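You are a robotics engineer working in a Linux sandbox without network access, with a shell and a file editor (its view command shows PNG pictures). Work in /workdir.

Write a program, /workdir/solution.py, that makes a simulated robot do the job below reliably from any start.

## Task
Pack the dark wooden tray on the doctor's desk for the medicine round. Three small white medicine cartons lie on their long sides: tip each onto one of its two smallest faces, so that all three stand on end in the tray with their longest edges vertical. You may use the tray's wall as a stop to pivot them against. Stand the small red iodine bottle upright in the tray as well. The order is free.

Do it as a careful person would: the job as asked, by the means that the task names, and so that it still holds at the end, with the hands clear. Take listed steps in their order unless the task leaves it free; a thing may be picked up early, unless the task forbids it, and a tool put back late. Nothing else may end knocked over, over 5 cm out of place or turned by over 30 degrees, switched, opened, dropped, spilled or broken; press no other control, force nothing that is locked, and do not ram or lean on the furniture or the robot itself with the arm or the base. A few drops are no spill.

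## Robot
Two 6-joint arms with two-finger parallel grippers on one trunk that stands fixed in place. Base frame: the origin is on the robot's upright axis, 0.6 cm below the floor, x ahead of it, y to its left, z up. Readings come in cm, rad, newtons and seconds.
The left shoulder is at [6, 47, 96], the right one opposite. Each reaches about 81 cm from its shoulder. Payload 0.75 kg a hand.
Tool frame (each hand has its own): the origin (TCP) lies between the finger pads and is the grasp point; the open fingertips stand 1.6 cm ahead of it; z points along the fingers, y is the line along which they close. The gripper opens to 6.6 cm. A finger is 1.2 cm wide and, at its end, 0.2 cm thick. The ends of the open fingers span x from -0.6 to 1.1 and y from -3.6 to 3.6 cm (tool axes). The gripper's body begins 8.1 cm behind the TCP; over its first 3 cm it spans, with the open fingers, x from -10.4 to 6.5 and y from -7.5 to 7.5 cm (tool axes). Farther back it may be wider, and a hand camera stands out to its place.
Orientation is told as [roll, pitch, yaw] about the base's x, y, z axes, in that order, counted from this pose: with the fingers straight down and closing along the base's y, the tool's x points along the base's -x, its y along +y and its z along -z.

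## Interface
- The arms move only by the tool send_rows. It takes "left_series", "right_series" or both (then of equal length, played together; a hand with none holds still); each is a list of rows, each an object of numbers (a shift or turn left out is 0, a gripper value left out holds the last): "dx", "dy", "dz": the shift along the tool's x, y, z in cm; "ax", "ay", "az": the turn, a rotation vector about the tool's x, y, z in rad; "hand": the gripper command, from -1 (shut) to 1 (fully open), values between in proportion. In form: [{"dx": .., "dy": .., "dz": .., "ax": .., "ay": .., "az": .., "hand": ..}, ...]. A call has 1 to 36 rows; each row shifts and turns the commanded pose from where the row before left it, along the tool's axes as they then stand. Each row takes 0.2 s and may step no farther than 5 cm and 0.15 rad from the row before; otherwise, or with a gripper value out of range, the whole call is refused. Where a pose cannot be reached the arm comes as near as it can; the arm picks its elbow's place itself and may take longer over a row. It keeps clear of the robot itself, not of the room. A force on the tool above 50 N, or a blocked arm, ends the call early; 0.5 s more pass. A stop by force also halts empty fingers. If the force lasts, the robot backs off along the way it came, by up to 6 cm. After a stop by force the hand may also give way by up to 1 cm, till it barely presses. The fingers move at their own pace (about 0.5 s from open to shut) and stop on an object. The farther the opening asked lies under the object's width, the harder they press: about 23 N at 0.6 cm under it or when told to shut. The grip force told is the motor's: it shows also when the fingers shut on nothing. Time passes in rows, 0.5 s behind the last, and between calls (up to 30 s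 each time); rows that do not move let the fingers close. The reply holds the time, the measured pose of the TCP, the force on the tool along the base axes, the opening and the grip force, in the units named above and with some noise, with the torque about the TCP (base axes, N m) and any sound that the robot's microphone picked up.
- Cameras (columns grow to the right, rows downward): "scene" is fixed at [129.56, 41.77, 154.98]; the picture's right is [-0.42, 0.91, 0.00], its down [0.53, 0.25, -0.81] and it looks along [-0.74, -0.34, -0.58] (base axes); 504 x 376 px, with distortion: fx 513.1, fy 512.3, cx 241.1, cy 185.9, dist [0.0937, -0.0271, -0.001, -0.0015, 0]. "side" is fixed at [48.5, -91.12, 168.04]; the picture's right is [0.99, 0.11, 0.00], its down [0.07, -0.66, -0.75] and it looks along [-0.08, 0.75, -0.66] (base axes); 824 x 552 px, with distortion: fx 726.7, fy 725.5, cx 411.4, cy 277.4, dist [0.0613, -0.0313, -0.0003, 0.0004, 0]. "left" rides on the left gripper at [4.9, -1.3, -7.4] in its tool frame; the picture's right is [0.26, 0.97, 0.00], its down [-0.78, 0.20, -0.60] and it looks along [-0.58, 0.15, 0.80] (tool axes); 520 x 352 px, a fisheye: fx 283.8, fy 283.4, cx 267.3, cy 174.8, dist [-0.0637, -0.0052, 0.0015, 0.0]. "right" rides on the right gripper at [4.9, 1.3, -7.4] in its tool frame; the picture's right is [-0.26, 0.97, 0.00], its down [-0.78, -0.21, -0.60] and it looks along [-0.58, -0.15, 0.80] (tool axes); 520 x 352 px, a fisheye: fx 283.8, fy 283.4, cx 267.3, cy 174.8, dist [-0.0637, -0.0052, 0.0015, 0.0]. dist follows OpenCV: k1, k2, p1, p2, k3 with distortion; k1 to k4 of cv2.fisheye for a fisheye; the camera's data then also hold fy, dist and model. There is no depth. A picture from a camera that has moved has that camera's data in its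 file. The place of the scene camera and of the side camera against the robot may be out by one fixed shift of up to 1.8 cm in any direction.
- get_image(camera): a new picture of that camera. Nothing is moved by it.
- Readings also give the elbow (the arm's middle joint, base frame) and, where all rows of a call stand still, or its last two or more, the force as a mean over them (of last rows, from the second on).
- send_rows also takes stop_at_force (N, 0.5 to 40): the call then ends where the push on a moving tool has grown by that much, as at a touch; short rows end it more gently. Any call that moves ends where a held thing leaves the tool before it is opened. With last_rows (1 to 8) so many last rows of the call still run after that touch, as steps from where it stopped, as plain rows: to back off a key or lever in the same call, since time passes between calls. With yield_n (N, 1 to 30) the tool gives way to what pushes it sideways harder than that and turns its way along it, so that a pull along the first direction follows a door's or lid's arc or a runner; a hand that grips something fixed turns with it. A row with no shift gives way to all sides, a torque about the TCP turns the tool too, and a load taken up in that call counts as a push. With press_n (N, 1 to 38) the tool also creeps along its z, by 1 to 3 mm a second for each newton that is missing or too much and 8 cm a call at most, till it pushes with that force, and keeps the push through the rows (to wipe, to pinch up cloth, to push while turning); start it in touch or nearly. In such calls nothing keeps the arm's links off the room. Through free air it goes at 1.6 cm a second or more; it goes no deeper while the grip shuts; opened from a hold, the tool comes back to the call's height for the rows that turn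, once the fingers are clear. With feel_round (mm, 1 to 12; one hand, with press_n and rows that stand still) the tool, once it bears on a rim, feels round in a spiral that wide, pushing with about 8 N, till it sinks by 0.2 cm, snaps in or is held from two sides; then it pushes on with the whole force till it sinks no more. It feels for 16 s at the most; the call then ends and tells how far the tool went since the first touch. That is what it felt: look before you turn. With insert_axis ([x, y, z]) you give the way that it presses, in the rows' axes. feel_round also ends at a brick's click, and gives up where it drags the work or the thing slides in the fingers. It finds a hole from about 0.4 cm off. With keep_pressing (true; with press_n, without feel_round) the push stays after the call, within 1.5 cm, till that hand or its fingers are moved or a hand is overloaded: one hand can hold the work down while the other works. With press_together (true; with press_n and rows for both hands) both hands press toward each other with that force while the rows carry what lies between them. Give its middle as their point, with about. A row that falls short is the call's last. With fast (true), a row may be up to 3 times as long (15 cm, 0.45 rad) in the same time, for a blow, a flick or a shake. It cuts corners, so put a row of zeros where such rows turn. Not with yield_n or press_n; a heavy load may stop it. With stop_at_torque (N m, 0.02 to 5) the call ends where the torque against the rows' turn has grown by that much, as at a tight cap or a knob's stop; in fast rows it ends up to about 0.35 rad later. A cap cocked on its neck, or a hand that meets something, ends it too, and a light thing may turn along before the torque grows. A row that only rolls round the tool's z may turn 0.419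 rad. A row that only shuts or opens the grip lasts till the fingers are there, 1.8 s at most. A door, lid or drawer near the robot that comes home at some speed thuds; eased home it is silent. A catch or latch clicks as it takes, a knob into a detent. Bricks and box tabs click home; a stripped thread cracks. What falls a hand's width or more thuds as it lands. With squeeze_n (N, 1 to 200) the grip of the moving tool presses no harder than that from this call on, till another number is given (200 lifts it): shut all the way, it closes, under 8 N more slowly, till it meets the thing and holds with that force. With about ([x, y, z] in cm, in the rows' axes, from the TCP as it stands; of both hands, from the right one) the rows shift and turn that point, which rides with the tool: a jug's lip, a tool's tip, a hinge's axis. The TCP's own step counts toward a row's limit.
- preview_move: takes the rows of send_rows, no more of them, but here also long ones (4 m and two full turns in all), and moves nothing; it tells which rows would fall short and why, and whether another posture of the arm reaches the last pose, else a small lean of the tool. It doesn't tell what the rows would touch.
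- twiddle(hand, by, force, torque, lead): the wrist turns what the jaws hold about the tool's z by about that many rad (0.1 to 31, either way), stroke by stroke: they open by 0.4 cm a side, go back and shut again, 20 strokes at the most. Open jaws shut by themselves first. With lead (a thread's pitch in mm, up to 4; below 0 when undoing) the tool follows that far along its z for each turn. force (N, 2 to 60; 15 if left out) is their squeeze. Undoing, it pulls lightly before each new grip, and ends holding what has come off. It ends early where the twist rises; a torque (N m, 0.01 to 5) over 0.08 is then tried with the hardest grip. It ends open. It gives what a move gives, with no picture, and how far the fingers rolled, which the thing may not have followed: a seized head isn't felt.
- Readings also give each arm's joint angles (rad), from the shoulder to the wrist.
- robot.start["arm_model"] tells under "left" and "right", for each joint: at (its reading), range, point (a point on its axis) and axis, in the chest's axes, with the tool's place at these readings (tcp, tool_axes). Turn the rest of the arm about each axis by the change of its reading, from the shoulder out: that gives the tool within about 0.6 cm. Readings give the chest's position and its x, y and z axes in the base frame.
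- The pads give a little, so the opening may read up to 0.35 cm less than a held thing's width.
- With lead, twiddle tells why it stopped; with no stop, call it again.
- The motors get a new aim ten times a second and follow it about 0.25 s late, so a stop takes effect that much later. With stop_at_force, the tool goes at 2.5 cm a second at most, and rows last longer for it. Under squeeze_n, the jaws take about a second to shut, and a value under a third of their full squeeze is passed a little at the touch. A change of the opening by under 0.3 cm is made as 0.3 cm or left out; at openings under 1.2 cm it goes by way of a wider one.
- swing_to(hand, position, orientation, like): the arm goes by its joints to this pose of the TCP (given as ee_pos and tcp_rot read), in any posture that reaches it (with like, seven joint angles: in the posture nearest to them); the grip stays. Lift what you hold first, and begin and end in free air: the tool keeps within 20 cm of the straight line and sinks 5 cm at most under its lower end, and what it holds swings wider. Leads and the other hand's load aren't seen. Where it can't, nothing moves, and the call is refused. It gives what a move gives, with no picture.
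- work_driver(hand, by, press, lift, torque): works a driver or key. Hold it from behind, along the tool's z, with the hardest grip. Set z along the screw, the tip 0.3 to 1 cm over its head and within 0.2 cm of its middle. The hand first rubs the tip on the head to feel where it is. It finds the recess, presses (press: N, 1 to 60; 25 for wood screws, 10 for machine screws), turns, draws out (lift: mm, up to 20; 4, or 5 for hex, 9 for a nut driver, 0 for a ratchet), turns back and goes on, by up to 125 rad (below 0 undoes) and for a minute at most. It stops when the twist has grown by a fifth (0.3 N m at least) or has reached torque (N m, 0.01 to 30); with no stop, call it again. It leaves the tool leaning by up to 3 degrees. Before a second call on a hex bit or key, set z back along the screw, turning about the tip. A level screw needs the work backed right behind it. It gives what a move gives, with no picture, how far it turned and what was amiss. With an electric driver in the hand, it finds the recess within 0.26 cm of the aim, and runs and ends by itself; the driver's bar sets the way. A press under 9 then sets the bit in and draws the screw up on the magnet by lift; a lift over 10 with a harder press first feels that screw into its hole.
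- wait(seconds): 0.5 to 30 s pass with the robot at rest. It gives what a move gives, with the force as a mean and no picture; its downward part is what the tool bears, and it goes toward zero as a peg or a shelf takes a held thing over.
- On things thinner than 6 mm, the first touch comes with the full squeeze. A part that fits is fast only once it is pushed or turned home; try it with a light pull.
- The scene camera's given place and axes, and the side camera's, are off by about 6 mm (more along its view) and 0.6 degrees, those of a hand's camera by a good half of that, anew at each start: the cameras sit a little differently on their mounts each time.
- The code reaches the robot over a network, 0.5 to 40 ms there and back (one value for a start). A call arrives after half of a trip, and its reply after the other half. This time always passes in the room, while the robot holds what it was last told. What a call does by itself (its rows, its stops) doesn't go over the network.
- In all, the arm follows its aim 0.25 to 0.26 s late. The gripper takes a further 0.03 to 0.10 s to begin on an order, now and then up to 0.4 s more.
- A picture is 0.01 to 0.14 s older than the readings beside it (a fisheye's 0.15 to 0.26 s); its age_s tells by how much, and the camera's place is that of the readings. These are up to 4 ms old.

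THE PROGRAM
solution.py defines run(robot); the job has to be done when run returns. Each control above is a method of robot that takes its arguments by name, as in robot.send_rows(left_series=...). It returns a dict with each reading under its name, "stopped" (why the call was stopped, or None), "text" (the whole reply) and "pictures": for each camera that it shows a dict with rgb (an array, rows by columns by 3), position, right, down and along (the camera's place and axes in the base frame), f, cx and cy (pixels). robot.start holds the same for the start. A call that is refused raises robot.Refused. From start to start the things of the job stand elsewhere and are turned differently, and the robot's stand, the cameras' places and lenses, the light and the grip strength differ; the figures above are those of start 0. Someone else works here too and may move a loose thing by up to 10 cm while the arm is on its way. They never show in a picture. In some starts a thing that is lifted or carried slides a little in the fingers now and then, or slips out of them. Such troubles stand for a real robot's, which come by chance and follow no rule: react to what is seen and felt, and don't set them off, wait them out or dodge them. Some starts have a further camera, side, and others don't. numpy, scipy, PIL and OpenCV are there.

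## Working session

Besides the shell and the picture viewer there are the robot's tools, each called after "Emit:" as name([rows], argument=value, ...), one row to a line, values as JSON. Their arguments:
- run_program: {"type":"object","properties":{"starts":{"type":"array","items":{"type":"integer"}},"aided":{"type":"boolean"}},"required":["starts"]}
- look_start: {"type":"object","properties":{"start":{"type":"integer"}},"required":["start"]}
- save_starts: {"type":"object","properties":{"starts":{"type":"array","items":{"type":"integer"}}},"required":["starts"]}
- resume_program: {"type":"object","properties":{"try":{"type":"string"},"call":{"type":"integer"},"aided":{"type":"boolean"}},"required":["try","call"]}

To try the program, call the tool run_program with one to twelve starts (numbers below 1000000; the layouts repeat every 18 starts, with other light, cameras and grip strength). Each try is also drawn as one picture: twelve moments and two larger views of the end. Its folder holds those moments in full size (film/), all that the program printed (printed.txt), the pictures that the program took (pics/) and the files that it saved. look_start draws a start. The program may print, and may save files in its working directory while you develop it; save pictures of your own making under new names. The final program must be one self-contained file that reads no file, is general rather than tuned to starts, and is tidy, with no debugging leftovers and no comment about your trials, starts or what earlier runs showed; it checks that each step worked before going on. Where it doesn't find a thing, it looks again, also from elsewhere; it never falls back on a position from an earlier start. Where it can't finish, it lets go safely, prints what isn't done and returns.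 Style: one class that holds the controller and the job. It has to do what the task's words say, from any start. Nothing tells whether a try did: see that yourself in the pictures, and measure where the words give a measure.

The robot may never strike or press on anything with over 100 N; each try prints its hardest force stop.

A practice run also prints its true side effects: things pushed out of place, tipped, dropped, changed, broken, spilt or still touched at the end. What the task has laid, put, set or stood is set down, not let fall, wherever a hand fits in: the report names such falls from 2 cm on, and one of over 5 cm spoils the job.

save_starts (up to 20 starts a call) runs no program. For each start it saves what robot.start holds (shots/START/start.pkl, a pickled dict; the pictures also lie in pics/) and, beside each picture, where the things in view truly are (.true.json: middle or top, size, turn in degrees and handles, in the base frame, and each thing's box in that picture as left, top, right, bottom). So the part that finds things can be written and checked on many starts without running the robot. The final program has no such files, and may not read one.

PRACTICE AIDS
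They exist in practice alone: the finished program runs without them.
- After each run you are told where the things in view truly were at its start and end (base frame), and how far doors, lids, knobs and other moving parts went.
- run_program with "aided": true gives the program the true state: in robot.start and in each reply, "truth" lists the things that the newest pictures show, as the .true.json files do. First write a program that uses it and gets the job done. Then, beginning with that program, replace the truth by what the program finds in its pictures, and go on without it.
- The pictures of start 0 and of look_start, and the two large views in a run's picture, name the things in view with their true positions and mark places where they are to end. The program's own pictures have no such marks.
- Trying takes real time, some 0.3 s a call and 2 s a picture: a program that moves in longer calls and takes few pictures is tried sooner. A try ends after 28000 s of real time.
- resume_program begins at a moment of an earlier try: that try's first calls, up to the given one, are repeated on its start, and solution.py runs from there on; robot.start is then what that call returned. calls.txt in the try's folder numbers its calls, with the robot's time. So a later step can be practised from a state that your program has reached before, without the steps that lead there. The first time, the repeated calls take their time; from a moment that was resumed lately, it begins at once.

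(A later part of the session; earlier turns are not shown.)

```bash
cd /workdir/dev && cat p5_vision.py
```

```text
    # ------------------------------------------------------------------ pictures

    def take_view(self, name):
        """A picture, with its camera tethered to where that is believed to be."""
        picture = self.robot.get_image(camera=name)["pictures"][name]
        red, green, blue = np.moveaxis(np.log(cv2.GaussianBlur(picture["rgb"].astype(np.float32), (0, 0), 0.7) + 25), -1, 0)
        view = Record(name=name, lens=picture, p=np.array(picture["position"], float),
                      R=np.c_[picture["right"], picture["down"], picture["along"]],
                      colour=np.dstack([(red + green + blue) / 3, 1.5 * (red - green), 2 * (green - blue)]))
        if name in self.arms:
            arm = self.arms[name]
            tool = tether(self.tool_of(arm), BASE, 0.7, 0.025 if arm.sightings else 0.06)
            view.q, mount = arm.q, chain(inverse(self.forward(arm, arm.q)), view)
            tether(put(view, chain(tool, mount)), tool, 0.05, 0.002)
        elif name in self.mounts:
            tether(put(view, self.mounts[name]), BASE, 0.05, 0.001)
        else:
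            tether(view, BASE, 1.0, 0.01)
        view.free = self.free_of_robot(view)
        view.both = np.dstack([view.colour, view.free])
        return view

    def free_of_robot(self, view):
        """Mask of the pixels that the robot doesn't fill; slim fingers seen from afar don't count."""
        free = np.zeros(view.colour.shape[:2], np.uint8)
        free[3:-3, 3:-3] = 1
        for arm in self.arms.values():
            tool, links = self.tool_of(arm), self.forward(arm, arm.q)
            parts = [tool.p + part @ tool.R.T for part in self.hand_parts(arm.opening)]
            if arm.name == view.name:
                parts = parts[len(self.body):]
            else:
                joints = [arm.shoulder - 15 * UP, arm.shoulder, links.elbow, links.wrist]
                parts = [(part[:, None] + 0.8 * BALL).reshape(-1, 3) for part in parts[:len(self.body)]]
                parts += [np.vstack([a + 6 * BALL, b + 6 * BALL]) for a, b in zip(joints, joints[1:])]
            for part in parts:
                cv2.fillConvexPoly(free, cv2.convexHull(project(view, part).clip(-3000, 3000).astype(np.int32)), 0)
        return free.astype(np.float32)

    def in_sight(self, view, points, thing):
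        """Which points on a thing are in the picture, and hidden neither by the robot nor by other things."""
        seen = sample(view.free, project(view, points)) > 0.99
        rays = view.p - points[seen]
        rays = points[seen, None] + np.arange(0.6, 14, 0.6)[:, None] * (rays / np.linalg.norm(rays, axis=1)[:, None])[:, None]
        for solid in self.all_but(thing):
            seen[seen], rays = (clear := distance(rays, solid).min(axis=1, initial=9) > 0.3), rays[clear]
        for solid in self.tray_walls():
            seen[seen], rays = (clear := distance(rays, solid).min(axis=1, initial=9) > -0.1), rays[clear]
        return seen

    def edges(self, view, thing):
        """Points on the edges of a thing that a camera sees, with their pixels and the normals there."""
        shape = self.shapes[thing.kind]
        points = thing.p + shape.points @ thing.R.T
        facing = (shape.faces @ thing.R.T * (view.p - points)).sum(axis=2) > 0
        shown = np.where(shape.sharp, facing.any(axis=0), facing[0] != facing[1])
        shown[shown] = self.in_sight(view, points[shown], thing)
        points, tangents = points[shown], shape.tangents[shown] @ thing.R.T
        pixels = project(view, points)
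        rates = np.stack([project(view, points + 0.01 * axis) - pixels for axis in EYE], -1) / 0.01
        along = np.einsum("nij,nj->ni", rates, tangents)
        length = np.linalg.norm(along, axis=1) + 1e-6
        normals = along[:, ::-1] * [1, -1] / length[:, None]
        scale = view.lens["f"] / np.linalg.norm(view.p - points, axis=1)
        return Record(points=points, pixels=pixels, normals=normals, rates=np.einsum("ni,nij->nj", normals, rates),
                      scale=scale, weights=np.minimum(length / scale, 1))

    @staticmethod
    def edge_offsets(view, edges, reach):
        """Offsets in pixels from model edges to the likeliest colour steps near them, and the steps' clearness."""
        width = np.hypot(1.2, reach * edges.scale)[:, None]
        offsets = width * np.linspace(-2.5, 2.5, 25)
        gap = np.maximum(0.25 * width, 1.0)
        across, along = edges.normals[:, None], (edges.normals[:, ::-1] * [1, -1] * edges.scale[:, None])[:, None]
        middle = edges.pixels[:, None] + offsets[..., None] * across
        step = np.mean([sample(view.colour, middle + shift * along + gap[..., None] * across)
                        - sample(view.colour, middle + shift * along - gap[..., None] * across)
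                        for shift in (-0.4, -0.2, 0, 0.2, 0.4)], axis=0)
        step = np.linalg.norm(step, axis=2) * (sample(view.free, middle) > 0.99)
        before, peak, after = step[:, :-2], step[:, 1:-1], step[:, 2:]
        clearness = (peak >= np.maximum(before, after)) * peak ** 2 / (peak ** 2 + 0.25 ** 2)
        likely = clearness * np.exp(-0.5 * (offsets[:, 1:-1] / width) ** 2)
        best = np.arange(len(peak)), likely.argmax(axis=1)
        nudge = (after - before)[best] / np.maximum(2 * (2 * peak - before - after)[best], 1e-6)
        return offsets[:, 1:-1][best] + nudge.clip(-0.5, 0.5) * width[:, 0] * 5 / 24, likely[best]

    def fit(self, views, things, reaches):
        """Adjust things, cameras and what they are tethered to, so that model edges meet the pictures' edges."""
        bodies = list(views) + list(things)
        for body in bodies:
            if hasattr(body.anchor, "anchor") and not any(body.anchor is other for other in bodies):
                bodies.append(body.anchor)
        columns = {id(body): slice(6 * i, 6 * i + 6) for i, body in enumerate(bodies)}

        def equations(points, rates, body, other):
            rows = np.zeros((len(points), 6 * len(bodies)))
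            for sign, member in ((1, body), (-1, other)):
                if id(member) in columns:
                    rows[:, columns[id(member)]] = sign * np.c_[rates[:, :3], rates[:, 3:] + np.cross(points - member.p, rates[:, :3])]
            return rows

        for reach in reaches:
            rows, misses = [], []
            for body in bodies:
                axes, expected = body.anchor.R.T, chain(body.anchor, body.expected)
                rates = np.kron(np.eye(2), axes) / body.slack[:, None]
                rows.append(equations(np.tile(body.p, (6, 1)), rates, body, body.anchor))
                misses.append(rates @ np.r_[expected.p - body.p, turn_between(body.R, expected.R)])
            for view, thing in itertools.product(views, things):
                edges = self.edges(view, thing)
                if len(edges.points):
                    offsets, clearness = self.edge_offsets(view, edges, reach)
                    weights = np.sqrt(clearness * edges.weights) / np.hypot(2.0, 0.15 * edges.scale)
                    rows.append(equations(edges.points, np.c_[edges.rates, 0 * edges.rates] * weights[:, None], thing, view))
                    misses.append(offsets * weights)
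            rows = np.vstack(rows)
            steps = np.linalg.solve(rows.T @ rows, rows.T @ np.concatenate(misses))
            for body in bodies:
                step = steps[columns[id(body)]]
                body.p, body.R = body.p + step[:3], turn(step[3:]) @ body.R

    # ------------------------------------------------------------------ searching

    def paint(self, view):
        """Mark how pale, and how red, each pixel is when compared with the desk round the tray."""
        spots = np.array([(x, y, 0) for x in range(-24, 10) for y in range(-22, 23) if x < -14 or abs(y) > 18])
        colours = sample(view.both, project(view, self.tray.p + spots @ self.tray.R.T))
        seen = colours[colours[:, 3] > 0.99]
        desk = np.median(seen if len(seen) > 30 else view.both[view.free > 0], axis=0)
        light, red, yellow, _ = np.moveaxis(view.both - desk, -1, 0)
        view.marks = np.dstack([np.minimum(ramp(-red - 0.4 * yellow, 0.02, 0.25), ramp(light - 1.5 * red, -0.7, -0.2)),
                                np.minimum(ramp(red, 0.05, 0.4), ramp(light + 0.6 * red, -0.9, -0.1)), view.free])

    def likeness(self, view, kind, centres, axes, margin):
        """For a shape at many poses: the sums and counts of how well a picture bears out its outline and colours."""
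        shape, count = self.shapes[kind], len(centres)
        eyes = np.einsum("ni,nij->nj", view.p - centres, axes)
        facing = eyes @ shape.faces.transpose(0, 2, 1) > (shape.faces * shape.points).sum(axis=2)[:, None]
        which, edge = np.nonzero(facing[0] != facing[1])
        inner, outer = (sample(view.both, project(view, np.float32(
            (centres[:, None] + (shape.points + way * shape.bulges) @ axes.transpose(0, 2, 1))[which, edge])))
            for way in (-margin, margin))
        seen, step = np.minimum(inner[:, 3], outer[:, 3]) > 0.99, (inner - outer)[:, :3]
        if kind == "tray":
            clear = ramp(step[:, 1] - 0.5 * step[:, 0], -0.6, 0.6)
            return np.array([np.bincount(which, seen * clear, count), np.bincount(which, seen, count)])
        clear = 1 - 2 / (1 + (step ** 2).sum(axis=1) / 0.25 ** 2)
        marks = sample(view.marks, project(view, centres[:, None] + shape.skin.points @ axes.transpose(0, 2, 1)))
        shown = np.maximum(eyes @ shape.skin.normals.T / np.linalg.norm(eyes, axis=1)[:, None] - 0.15, 0) * (marks[..., 2] > 0.99)
        return np.array([np.bincount(which, seen * clear, count), np.bincount(which, seen, count),
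                         (shown * np.where(shape.skin.red, marks[..., 1], marks[..., 0])).sum(axis=1), shown.sum(axis=1)])

    def find_tray(self, views):
        """Search the space in front of the robot for the tray's dark outline."""
        steps, headings = np.arange(-24, 24.1, 2.0), np.arange(-5, 6) * 0.1
        spots = np.array([(heading, 55 + x, y, DESK_HEIGHT) for heading in headings for x in steps for y in steps])
        axes, total = np.array([about_z(heading) for heading in spots[:, 0]]), 0
        for view in views:
            likeness = sum(self.likeness(view, "tray", spots[:, 1:], axes, margin) for margin in (1.0, 3.0))
            blur = 2.5 if view.name in SIDE else 0.8
            total += np.log(gaussian_filter(np.exp(20 * self.belief(likeness, 1.2)).reshape(len(headings), len(steps), -1),
                                            (0.4 * blur, blur, blur)))
        self.tray = Record(kind="tray", p=spots[total.argmax(), 1:], R=axes[total.argmax()])

    def aim(self, view, thing, spread):
        """Turn a camera, by up to a few times spread, till it has a thing where its picture shows it."""
        draws = np.random.default_rng(0).normal(size=(700, 3)) * [1, 1, 0.5]
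        best, distant = np.zeros((1, 3)), np.linalg.norm(thing.p - view.p)
        for size, margin in ((spread, 0.06), (0.035, 0.03), (0.015, 0.016)):
            twists = np.resize(best, draws.shape) + size * draws
            turns = Rotation.from_rotvec(twists @ view.R.T).as_matrix()
            likeness = self.likeness(view, thing.kind, view.p + (thing.p - view.p) @ turns,
                                     turns.transpose(0, 2, 1) @ thing.R, margin * distant)
            best = twists[np.argsort(0.01 * (twists ** 2).sum(axis=1) / spread ** 2 - self.belief(likeness, 0.6))[:7]]
        view.R = turn(view.R @ best[0]) @ view.R

    def register(self, views):
        """Find the tray, and with it where the cameras truly were."""
        self.things = []
        self.find_tray(views)
        tether(self.tray, BASE, [99, 99, 2], [1e-4, 1e-4, 9])
        hand_views = [view for view in views if view.name in self.arms]
        for view in hand_views:
            self.aim(view, self.tray, 2 * view.anchor.slack[3])
        self.fit(hand_views, [self.tray], [1.5, 1, 1, 0.7, 0.5])
        for view in views:
            if view.name not in self.mounts:
                self.aim(view, self.tray, 0.03)
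        self.fit(views, [self.tray], [1, 0.7, 0.5, 0.3, 0.2, 0.2])
        for view in views:
            self.paint(view)

    def rate(self, views, kind, posture, spots, margin):
        """How well the pictures show a resting thing at each spot (x, y, heading), from 0 to 1."""
        axes = Rotation.from_rotvec(spots[:, 2:] * UP).as_matrix() @ POSTURE[posture]
        centres = np.c_[spots[:, :2], np.full(len(spots), self.tray.p[2] + abs(POSTURE[posture][2]) @ HALF[kind])]
        centres[:, 2] += TRAY_FLOOR * self.in_tray(centres)
        return self.belief(sum(self.likeness(view, kind, centres, axes, margin) for view in views), 1.0)

    @staticmethod
    def belief(likeness, caution):
        """One figure for a likeness; with caution, the little that is seen of a thing counts for less."""
        if len(likeness) == 2:
            return likeness[0] / (likeness[1] + 50 * caution)
        clear, edges, fitting, patches = likeness
        return (clear + edges) / (2 * edges + 50 * caution) * (fitting + patches) / (2 * patches + 6 * caution)

    def best_spot(self, views, kind, posture, spots):
        """The likeliest resting place near the best few of these spots: (belief, spot)."""
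        draws = np.random.default_rng(0).normal(size=(160, 3)) * [1, 1, 0.25]
        spots = spots[np.argsort(-self.rate(views, kind, posture, spots, 0.8))[:8]]
        for size, margin in ((0.7, 0.6), (0.3, 0.45)):
            spots = np.vstack([spots, np.resize(spots, draws.shape) + size * draws])
            beliefs = self.rate(views, kind, posture, spots, margin)
            spots = spots[np.argsort(-beliefs)[:4]]
        return beliefs.max(), spots[0]

    def find_things(self, views):
        """Find the cartons and the bottle, the plainest first; each is then blanked out in the pictures."""
        area = [(x, y, 0) for x in np.arange(-35, TRAY_X, 1.5) for y in np.arange(-28, 31, 1.5)]
        area, shortlists = self.tray.p + area @ self.tray.R.T, {}
        for kind, posture, count, arc in SEARCHES:
            spots = np.array([(x, y, heading) for x, y, _ in area for heading in np.arange(count) * arc / count])
            shortlists[kind, posture] = spots[np.argsort(-self.rate(views, kind, posture, spots, 0.8))[:len(spots) // 20]]
        views = [Record(**{**vars(view), "both": view.both.copy(), "marks": view.marks.copy()}) for view in views]
        missing = ["carton"] * 3 + ["bottle"]
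        while missing:
            found = [(*self.best_spot(views, kind, posture, spots), kind, posture)
                     for (kind, posture), spots in shortlists.items() if kind in missing]
            belief, spot, kind, posture = max(found, key=lambda option: option[0])
            thing = self.resting(kind, posture, *spot)
            thing.found = sorted(found, key=lambda option: -option[0])
            self.things.append(thing)
            missing.remove(kind)
            for view in views:
                hull = cv2.convexHull(np.int32(project(view, thing.p + 1.08 * self.shapes[kind].points @ thing.R.T)))
                blank = cv2.fillConvexPoly(np.zeros_like(view.free), hull, 1) > 0
                view.both[blank] = view.marks[blank] = 0

    def make_out(self, views):
        """Work out the whole scene from these pictures."""
        self.register(views)
        self.find_things(views)
        for thing in self.things:
            tether(thing, self.tray, [2, 2, 0.1], [0.02, 0.02, 0.5])
        self.fit(views, [self.tray] + self.things, [0.5, 0.4, 0.3, 0.2, 0.15, 0.1])
        for view in views:
            if view.name in self.arms:
                self.note_sighting(self.arms[view.name], view.q, view.anchor)
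            else:
                self.mounts[view.name] = pose(view.p, view.R)
```

```bash
cd /workdir/dev && cat aided3.py; cat lab.py data.py t23.py
```

```text
import pickle
np.set_printoptions(precision=2,suppress=True,linewidth=200)
import builtins
NOTES=open('notes.txt','w')
def print(*a):
    builtins.print(*a,file=NOTES,flush=True)
    if str(a[0])[:4] in('STOP','MOVE','LOST','END','no r'): builtins.print(*a)
def loose(tr): return [t for t in tr if 'centre' in t and t['name'][:3] in('med','iod','woo')]
class Aided(TrayPacker):
    log=[]; seen=[]
    def snap(s,tag,cams,arm=None):
        got={}
        for c in cams:
            r=s.robot.get_image(camera=c)
            for t in loose(r['truth']): got[tuple(t['centre'])]=t
            s.log.append(dict(tag=tag,cam=c,pic=r['pictures'][c],truth=loose(r.get('truth')),arm=arm and arm.name,q={n:a.q.copy() for n,a in s.arms.items()},opening={n:a.opening for n,a in s.arms.items()},
                 grip=s.grip and dict(p=s.grip.held.p,R=s.grip.held.R,kind=s.grip.thing.kind),n=s.count))
        s.count+=1
        s.seen=list(got.values())
        if arm:
            t=s.forward(arm,arm.q); near=[x for x in s.seen if x['name'][:3]!='woo']
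            if near:
                x=min(near,key=lambda x:np.linalg.norm(x['centre']-t.p)); s.near=x
                print('   ',tag,x['centre'],'tool',((x['centre']-t.p)@t.R).round(1),x['yaw'],x['tilt'],x['foot_top_z'][0],'op',arm.opening)
    def scene(s):
        old=s.things
        T=[t for t in s.seen if t['name']=='wooden tray'][0]
        s.tray=pose(np.array(T['centre'])-[0,0,3.2],about_z(math.radians(T['yaw']+90))); s.things=[]
        for t in s.seen:
            h=t['foot_top_z'][1]-t['foot_top_z'][0]; yaw=math.radians(t['yaw'])
            if t['name']=='medicine box':
                po='end' if h>7 else 'side' if h>4.3 else 'flat'
                if po=='end':
                    o=[o for o in old if o.posture=='end' and np.linalg.norm(o.p-t['centre'])<3]
                    yaw=math.atan2(*o[0].R[1::-1,0]) if o else 0
                s.things.append(s.resting('carton',po,*t['centre'][:2],yaw))
            if t['name']=='iodine bottle': s.things.append(s.resting('bottle','end' if h>7 else 'side',*t['centre'][:2],yaw))
    def moved(s,thing):
        return min(np.linalg.norm((x['centre']-thing.p)[:2]) for x in s.seen)>1.0
    def send(s,arm,rows,**o):
        for first in range(0,len(rows),36):
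            s.reply=reply=s.robot.send_rows(**{arm.name+'_series':rows[first:first+36]},**o); s.read(reply)
            if reply['stopped']: print('STOP',reply['stopped']); arm.command=arm.q.copy(); return False
            s.texts=getattr(s,'texts',[])+[reply['text']]
        if abs(arm.q-arm.command).max()>0.15: print('STOP desync',arm.q-arm.command); print(s.texts[-1]); arm.command=arm.q.copy(); return False
        return True
    def home(s,arm):
        path=s.route(arm,arm.q,s.forward(arm,arm.home),arm.opening)
        if path is None:
            print('no route home'); s.go_straight(arm,raised(s.forward(arm,arm.q),8)); path=s.sweep(arm,arm.q,arm.home)
        s.follow(arm,path,3.0)
    def one(s,g,pl):
        arm=g.arm
        print(g.thing.kind,g.thing.posture,arm.name,g.thing.p,np.degrees([g.lean,pl.lean,pl.spot[2]]),pl.thing.p)
        s.set_jaws(arm,g.opening)
        s.follow(arm,s.route(arm,arm.q,backed_off(g.tool,HOVER['pick']),g.opening),3.0); s.snap('hover',s.cameras,arm)
        if s.moved(g.thing): print('MOVED at hover'); return
        s.go_straight(arm,backed_off(g.tool,2.5)); s.snap('near',[arm.name],arm)
        if s.moved(g.thing): print('MOVED at near'); return
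        s.go_straight(arm,g.tool,0.6); s.snap('at',[arm.name],arm)
        s.set_jaws(arm,0,SQUEEZE[g.thing.kind]); s.grip=g; s.snap('shut',[arm.name],arm)
        ok=arm.opening>1.5 and s.go_straight(arm,raised(g.tool,HOVER['pick'])); s.snap('lifted',[arm.name],arm)
        ok=ok and arm.opening>1.5 and s.follow(arm,s.route(arm,arm.q,raised(pl.tool,HOVER['place']),g.width,g),2.0); s.snap('over',s.cameras,arm)
        if not ok or arm.opening<1.5:
            print('LOST'); s.grip=None; s.set_jaws(arm,5); s.go_straight(arm,raised(s.forward(arm,arm.q),4)); return
        drop=s.near['foot_top_z'][0]-s.tray.p[2]-TRAY_FLOOR
        end=raised(s.forward(arm,arm.q),-drop)
        if s.rng.random()<0.25:
            print('STOP spoil',g.thing.kind); c=chain(end,g.held).p; Rt=turn((end.R[:,1]*0.6 if g.thing.round else np.cross(end.R[:,1],UP)*s.rng.choice([-1,1])*0.7))
            s.go_straight(arm,pose(c+Rt@(end.p-c)+2.0*UP,Rt@end.R),1.0); s.set_jaws(arm,6.6); s.grip=None; s.go_straight(arm,raised(s.forward(arm,arm.q),7)); return
        s.go_straight(arm,raised(end,1.2),0.6); s.snap('low',[arm.name],arm)
        arm.touching=True; out=[]
        for h in (0.6,0.1,-0.4,-0.9):
            s.go_straight(arm,raised(end,h),0.4); out.append((round(s.forward(arm,arm.q).p[2]-end.p[2],2),s.reply[arm.name+'_ft_force'][2]))
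        print('    down',' '.join(f'{a}/{b}' for a,b in out)); s.snap('down',[arm.name],arm)
        s.set_jaws(arm,min(g.width+3,6.6)); arm.touching=False; s.grip=None
        s.go_straight(arm,raised(end,7))
        s.things=s.all_but(g.thing)+[pl.thing]
    def survey(s):
        n=s.count; s.snap('survey',s.cameras); seen={tuple(t['centre']):t for t in s.seen}
        for a in s.arms.values():
            for (x,y,z),h,l in (((40,-26,114),1.6,0.1),((22,-10,114),0.55,0.3)):
                s.follow(a,s.sweep(a,a.q,s.joints_for(a,pose([x,y*a.side,z],tool_axes(h*a.side,l)))),3.5)
                s.count=n; s.snap('survey',[a.name]); seen.update({tuple(t['centre']):t for t in s.seen})
            s.follow(a,s.sweep(a,a.q,a.home),3.5)
        s.seen=list(seen.values()); s.scene()
    def run(s):
        s.count=0; s.rng=np.random.default_rng(int(s.robot.start['left_ee_pos'][0]*100))
        for a in s.arms.values(): s.follow(a,s.sweep(a,a.q,a.home),3.0)
        for i in range(6):
            s.survey()
            w=s.plan()
            if not w or i==5: break
            s.one(*w.first); s.grip=None; s.set_jaws(w.first[0].arm,6.6); s.home(w.first[0].arm)
        print('END',[(t.kind[0],t.posture,bool(s.in_tray(t.p))) for t in s.things])
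def run(robot):
    j=Aided(robot)
    try: j.run()
    finally: pickle.dump(j.log,open('log.pkl','wb'))
import os; os.environ['OMP_NUM_THREADS']='1'; os.environ['OPENBLAS_NUM_THREADS']='1'
import pickle,time,sys
from data import *
from cam import grid
import cv2; cv2.setNumThreads(1)
PARTS=['p0_head.py','p0b_shapes.py','p3_init.py','p1_arm.py','p2_plan.py','p5_vision.py']+[f for f in ['p6_job.py'] if os.path.exists(f)]
exec(''.join(open(f).read()+('\n' if f[1] in '1235' else '') for f in PARTS))
np.set_printoptions(precision=2,suppress=True,linewidth=200)
START=pickle.load(open('../shots/9/start.pkl','rb'))
class Fake:
    start=START
    def get_image(s,camera): return {'pictures':{camera:s.pics[camera]}}
def new_job(): return TrayPacker(Fake())
def load(job,g,cams=None):
    job.robot.pics={e['cam']:e['pic'] for e in g if cams is None or e['cam'] in cams}
    job.cameras=list(job.robot.pics)
    for n,a in job.arms.items(): a.q=g[0]['q'][n]; a.opening=g[0]['opening'][n]
def truth(g): return list({tuple(t['centre']):t for e in g for t in e['truth']}.values())
def true_scene(job,g):
    seen=truth(g); T=[t for t in seen if t['name']=='wooden tray']
    if T: job.tray=pose(np.array(T[0]['centre'])-[0,0,3.2],about_z(math.radians(T[0]['yaw']+90))); job.tray.kind='tray'
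    job.things=[]
    for t in seen:
        h=t['foot_top_z'][1]-t['foot_top_z'][0]; yaw=math.radians(t['yaw'])
        if t['name']=='medicine box': job.things.append(job.resting('carton','end' if h>7 else 'side' if h>4.3 else 'flat',*t['centre'][:2],yaw))
        if t['name']=='iodine bottle': job.things.append(job.resting('bottle','end' if h>7 else 'side',*t['centre'][:2],yaw))
def show(job,view,things,size=(520,380),zoom=True,k=3):
    im=cv2.resize(view.lens['rgb'][:,:,::-1],None,fx=k,fy=k,interpolation=cv2.INTER_CUBIC); im=(255*(im/255)**0.75).astype(np.uint8); U=[]
    im[cv2.resize(view.free,None,fx=k,fy=k)<0.5,0]=120
    for t in things:
        e=job.edges(view,t); U.append(e.pixels)
        for u,n,sc in zip(e.pixels,e.normals,e.scale):
            d=n[::-1]*[1,-1]*0.3*sc
            a,b=((u-d+0.5)*k-0.5)*16,((u+d+0.5)*k-0.5)*16
            cv2.line(im,tuple(a.astype(int).tolist()),tuple(b.astype(int).tolist()),(255,255,0) if t.kind!='carton' else (255,0,255),1,cv2.LINE_AA,4)
    U=np.vstack(U)*k if U else []
    if zoom and len(U):
        c=(U.min(0)+U.max(0))/2; s=min(np.array(size)/(np.ptp(U,axis=0)+60))
        if s<1: im=cv2.GaussianBlur(im,(0,0),0.35/s)
        return cv2.warpAffine(im,np.array([[s,0,size[0]/2-c[0]*s],[0,s,size[1]/2-c[1]*s]]),size)
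    return cv2.resize(im,size,interpolation=cv2.INTER_AREA)

def views_of(job,g,skip=()):
    out=[]
    for e in g:
        if e['cam'] not in skip: load(job,[e]); out.append(job.take_view(e['cam']))
    return out
def surveys(f): return [g for g in groups(f) if g[0]['tag']=='survey']
from multiprocessing import Pool
def pmap(f,args):
    with Pool(2) as p:
        for o in p.imap(f,args):
            if o: print(o,flush=True)
import glob,pickle,re
def runs():
    return {int(re.search(r'start(\d+)',f).group(1)):f for f in sorted(glob.glob('/workdir/runs/00[89]_*/log.pkl')+glob.glob('/workdir/runs/010_*/log.pkl'))}
def groups(f):
    g={}
    for e in pickle.load(open(f,'rb')): g.setdefault(e['n'],[]).append(e)
    return list(g.values())
def runs2():
    return {int(re.search(r'start(\d+)',f).group(1)):f for f in sorted(glob.glob('/workdir/runs/01[12]_*/log.pkl'))}
from lab import *
import copy
R={**runs(),**runs2()}
def start_job(s): 
    job=new_job(); j=TrayPacker(Record(start=pickle.load(open(f'../shots/{s}/start.pkl','rb')))); j.robot=job.robot; return j
def scenes(s,skip):
    f=f'/tmp/sc_{s}_{len(skip)}.pkl'
    if not os.path.exists(f):
        job=start_job(s); out=[]
        for g in surveys(R[s]):
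            n={a:len(job.arms[a].sightings) for a in SIDE}
            job.make_out(views_of(job,g,skip))
            out.append(copy.deepcopy((job.tray,job.things,job.mounts,{a:job.arms[a].sightings[n[a]:] for a in SIDE})))
        pickle.dump(out,open(f,'wb'))
    return pickle.load(open(f,'rb'))
def one(s):
    job=start_job(s); out=[]; t0=time.time()
    for i,(g,(tray,things,_,_)) in enumerate(zip(surveys(R[s]),scenes(s,sys.argv[1].split(',')[1:]))):
        true_scene(job,g); T=job.tray; line=[]; worst=0
        for t in things:
            q=chain(T,chain(inverse(tray),t)); o=min((o for o in job.things if o.kind==t.kind),key=lambda o:np.linalg.norm((o.p-q.p)[:2]),default=t)
            e=np.linalg.norm((o.p-q.p)[:2]); worst=max(worst,e)
            if e>0.8 or o.posture!=t.posture: line.append(f'!!{t.kind[0]}{t.posture}/{o.posture} {e:.1f} {t.found[0][0]:.2f}')
        out.append(f"{worst:.1f} {min(t.found[0][0] for t in things):.2f} {' '.join(line)}")
    return f"{s} {time.time()-t0:.0f}s {tray.p-T.p} "+' | '.join(out)
if __name__=='__main__': pmap(one,list(R))
```

```bash
cd /workdir/dev && cat t20.py t21.py t22.py t5.py; cat cam.py | head -60; ls /workdir/runs | head -50; ls /tmp/sc_* | wc -l
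```

```text
from t19 import *
def seek_tool(job,views,own,load,held,spread=(1.2,0.06)):
    tool=own.anchor; rng=np.random.default_rng(0); draws=rng.normal(size=(900,6))
    best=np.zeros((1,6)); scale=np.repeat(spread,3)
    for size,margin in ((1.0,1.0),(0.5,0.8),(0.3,0.6),(0.15,0.45)):
        E=np.resize(best,draws.shape)+size*draws; D=E*scale
        turns=Rotation.from_rotvec(D[:,3:]).as_matrix(); P=tool.p+D[:,:3]
        score=-0.5*(E**2).sum(1)
        for t in [job.tray]+[t for t in job.things if t is not load]:
            l=job.likeness(own,t.kind,tool.p+np.einsum('ni,nij->nj',t.p-P,turns),turns.transpose(0,2,1)@t.R,margin)
            score+=l[0] if t.kind=='tray' else l[0]+0.3*l[1]+3*l[2]
        if load is not None:
            for v in views:
                if v is not own:
                    l=job.likeness(v,load.kind,P+turns@(load.p-tool.p),turns@load.R,margin); score+=l[0]+0.3*l[1]+3*l[2]
        best=E[np.argsort(-score)[:12]]
    d=best[0]*scale; new=pose(tool.p+d[:3],turn(d[3:])@tool.R); move=chain(new,inverse(tool))
    for b in [tool,own]+([load] if load is not None else []):
        m=chain(move,b); b.p,b.R=m.p,m.R
def episodes(s,skip):
    G=groups(R[s]); i=-1
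    for g in G:
        if g[0]['tag']=='survey':
            i+=1; r=None
        elif g[0]['tag'] in('hover','over'):
            if r is None:
                r=surveyed(s,i,skip); job,sv,T,things=r
                cal={}
                for v in sv: cal.setdefault(v.name,v)
                mem=[Record(**vars(t)) for t in job.things]; tray=Record(**vars(job.tray))
            job.things=[Record(**vars(t)) for t in mem]; job.tray=Record(**vars(tray))
            views=views_of(job,g,skip); arm=g[0]['arm']; tether(job.tray,BASE,0.1,0.003)
            for v in views:
                c=cal[v.name]
                if v.name not in SIDE: v.p,v.R=c.p,c.R; tether(v,BASE,0.1,0.002)
                elif v.name!=arm:
                    m=chain(c.anchor,inverse(c.anchor.expected))
                    for b in (v,v.anchor): x=chain(m,b); b.p,b.R=x.p,x.R
                    tether(v.anchor,BASE,0.3,0.015)
                else: own=v; tether(v.anchor,BASE,1.2,0.06)
                job.paint(v)
            for t in job.things: tether(t,job.tray,0.15,0.02)
            yield i,g,job,views,own,T
def track(i,g,job,views,own,T):
    tool=own.anchor; read=pose(tool.p,tool.R); load=None; gr=g[0]['grip']
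    if g[0]['tag']=='over':
        if g[0]['opening'][own.name]<2.5: return
        lastp=track.last
        load=min(job.things,key=lambda t:np.linalg.norm(t.p-lastp)); h=pose(gr['p'],gr['R']); x=chain(tool,h); load.p,load.R=x.p,x.R
        tether(load,tool,[0.5,0.2,0.5],[0.03,0.08,0.03])
    else: track.last=tool.p-8*UP
    seek_tool(job,views,own,load,None)
    job.fit(views,[job.tray]+job.things,[0.5,0.4,0.3,0.2,0.15,0.1])
    tr=[t for t in truth(g) if t['name']!='wooden tray']; W=chain(T,inverse(job.tray))
    target=load or min(job.things,key=lambda t:np.linalg.norm(t.p-track.last)); p=chain(W,target).p
    e=min((p-t['centre'] for t in tr),key=np.linalg.norm)
    bel=[job.belief(job.likeness(v,target.kind,target.p[None],target.R[None],0.4))[0] for v in views]
    tt=chain(W,tool)
    return target,e,bel,read,tt
def one(s):
    out=[]; rec=[]
    for ep in episodes(s,['side']):
        t0=time.time(); r=track(*ep)
        if not r: continue
        i,g,job,views,own,T=ep; target,e,bel,read,tt=r
        rec.append((g[0]['tag'],own.name,g[0]['q'][own.name],tt.p,tt.R,e))
        out.append(f"{s} {i} {g[0]['tag']:5} {own.name[0]} {target.kind[0]} {time.time()-t0:.1f}s err {e} {'!!' if np.linalg.norm(e)>0.7 else '  '} tool {tt.p-read.p} {np.degrees(turn_between(read.R,tt.R)).round(0)} bel {np.array(bel)}")
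    for i in range(3):
        job,sv,T,things=surveyed(s,i,['side']); W=chain(T,inverse(job.tray))
        for v,e in zip(sv,[e for e in surveys(R[s])[i] if e['cam']!='side']):
            if v.name in SIDE: tt=chain(W,v.anchor); rec.append(('survey',v.name,e['q'][v.name],tt.p,tt.R,0*UP))
    pickle.dump(rec,open(f'/tmp/tools_{s}.pkl','wb'))
    return '\n'.join(out)
if __name__=='__main__':
    np.set_printoptions(precision=1,floatmode='fixed'); pmap(one,[int(a) for a in sys.argv[1:]])
from t20 import *
ims=[]
for a in sys.argv[1:]:
    s,k=map(int,a.split(':'))
    for ep in episodes(s,['side']):
        if ep[0]>k: break
        if ep[0]==k:
            r=track(*ep); i,g,job,views,own,T=ep
            if g[0]['tag']=='over': ims+=[show(job,v,[job.tray]+job.things,size=(440,320),zoom=v is not own) for v in views]
cv2.imwrite('../v/a.png',grid(ims,3))
from lab import *
job=new_job()
def jac(arm,q):
    t=job.forward(arm,q); J=[]
    for k in range(6):
        u=job.forward(arm,q+1e-4*np.eye(6)[k]); J.append(np.r_[u.p-t.p,turn_between(t.R,u.R)]/1e-4)
    return t,np.array(J).T
W=np.r_[[1/0.3]*3,[1/0.01]*3]
for s in (21,22,23,26,27,28,30,31):
    rec=pickle.load(open(f'/tmp/tools_{s}.pkl','rb'))
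    job=TrayPacker(Record(start=pickle.load(open(f'../shots/{s}/start.pkl','rb'))))
    for n,arm in job.arms.items():
        D=[(tag,)+jac(arm,q)+(p,R_) for tag,a,q,p,R_,e in rec if a==n and np.linalg.norm(e)<0.45]
        A=np.vstack([np.c_[J,np.r_[t.R,0*EYE],np.r_[EYE,0*EYE]]*W[:,None] for _,t,J,p,R_ in D]); b=np.concatenate([np.r_[p-t.p,turn_between(t.R,R_)]*W for _,t,J,p,R_ in D])
        for cols in (6,9,12):
            pr=np.diag(np.r_[[1/0.06]*6,[1/1.5]*6][:cols]); x=np.linalg.lstsq(np.vstack([A[:,:cols],pr]),np.r_[b,np.zeros(cols)],rcond=None)[0]
            r=((b-A[:,:cols]@x).reshape(-1,6)/W); r0=b.reshape(-1,6)/W
            if cols!=9: print(s,n[0],cols,len(D),f'raw {np.sqrt((r0[:,:3]**2).sum(1).mean()):.2f} {np.degrees(np.sqrt((r0[:,3:]**2).sum(1).mean())):.1f} res {np.sqrt((r[:,:3]**2).sum(1).mean()):.2f} {np.degrees(np.sqrt((r[:,3:]**2).sum(1).mean())):.1f}',np.degrees(x[:6]).round(1),x[6:].round(1))
import pickle,time,sys
from cam import start_truth
exec(''.join(open(f).read() for f in ['p0_head.py','p3_init.py','p1_arm.py','p2_plan.py','devlib.py']))
np.set_printoptions(precision=2,suppress=True,linewidth=200)
for s in map(int,sys.argv[1:]):
    job=TrayPacker(Record(start=pickle.load(open(f'../shots/{s}/start.pkl','rb'))))
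    truth_scene(job,start_truth(s)); t0=time.time(); out=[]
    while True:
        w=job.plan()
        if not w: break
        g,pl=w.first
        job.things=job.all_but(g.thing)+[pl.thing]
        l=(pl.thing.p-job.tray.p)@job.tray.R
        out.append(f"{g.thing.kind[0]}{g.arm.name[0].upper()} l{np.degrees(g.lean):.0f} o{g.opening:.1f} ({l[0]:.0f},{l[1]:.0f}) h{np.degrees(pl.spot[2]):.0f} m{w.merit:.1f}/{len(w.todo)}")
    print(s,len(out),f'{time.time()-t0:.0f}s',' | '.join(out))
from kin import *
import json,glob
np.set_printoptions(precision=2,suppress=True,linewidth=200)
def proj(c,P,p=None,R=None):
    if R is None: R=np.c_[c['right'],c['down'],c['along']]
    if p is None: p=np.array(c['position'])
    X=(np.asarray(P,float)-p)@R
    d=c['dist']
    if c['model']=='fisheye':
        r=np.hypot(X[...,0],X[...,1])+1e-9; t=np.arctan2(r,X[...,2]); t2=t*t
        s=t*(1+t2*(d[0]+t2*(d[1]+t2*(d[2]+t2*d[3]))))/r
        x,y=X[...,0]*s,X[...,1]*s
    else:
        a,b=X[...,0]/X[...,2],X[...,1]/X[...,2]; r2=a*a+b*b
        k=1+r2*(d[0]+r2*(d[1]+r2*d[4]))
        x=a*k+2*d[2]*a*b+d[3]*(r2+2*a*a); y=b*k+d[2]*(r2+2*b*b)+2*d[3]*a*b
    return np.stack([c['f']*x+c['cx'],c['fy']*y+c['cy']],-1)
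def box_edges(c,size,R):
    s=np.array(size)/2; out=[]
    for ax in range(3):
        o=[i for i in range(3) if i!=ax]
        for a in(-1,1):
            for b in(-1,1):
                p=np.zeros((12,3)); p[:,ax]=np.linspace(-1,1,12); p[:,o[0]]=a; p[:,o[1]]=b
                out.append(np.array(c)+(p*s)@R.T)
    return out
def truth_lines(things):
    L=[]
    for t in things:
        if t['name'] in('medicine box','wooden tray') and 'centre' in t: L+=box_edges(t['centre'],t['size'],Rz(np.radians(t['yaw'])))
        if t['name']=='wooden tray' and 'top' in t: L+=box_edges(t['top'],t['size']+[0],Rz(np.radians(t['yaw'])))
        if t['name']=='iodine bottle':
            a=np.linspace(0,2*np.pi,30)
            for z in(-4.25,4.25): L.append(np.array(t['centre'])+np.c_[2*np.cos(a),2*np.sin(a),z+0*a])
    return L
def draw(c,lines,k=2,col=(255,255,0),im=None,p=None,R=None):
    if im is None: im=cv2.resize(c['rgb'][:,:,::-1],None,fx=k,fy=k,interpolation=cv2.INTER_CUBIC)
    for l in lines:
        u=(proj(c,l,p,R)+0.5)*k-0.5
        if np.abs(u).max()<1e4: cv2.polylines(im,[(u*16).astype(np.int32)],False,col,1,cv2.LINE_AA,4)
    return im
def grid(ims,n,size=None):
    if size: ims=[cv2.resize(i,size,interpolation=cv2.INTER_AREA) for i in ims]
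    ims=list(ims)
    while len(ims)%n: ims.append(np.zeros_like(ims[0]))
    return np.vstack([np.hstack(ims[i:i+n]) for i in range(0,len(ims),n)])
def start_truth(s):
    seen={}
    for f in glob.glob(f'/workdir/shots/{s}/pics/*.true.json'):
        for t in json.load(open(f))['things']: seen[(t['name'],tuple(t.get('centre',t.get('top'))))]=t
    return list(seen.values())
004_start1
005_start11
006_start11
007_start9
008_start0
008_start2
009_start3
009_start4
009_start5
009_start6
009_start7
009_start8
010_start10
010_start11
010_start12
010_start13
010_start14
010_start15
010_start16
010_start17
010_start19
011_start20
011_start21
011_start22
011_start23
011_start24
011_start25
012_start26
012_start27
012_start28
012_start29
012_start30
012_start31
012_start32
012_start33
31
```

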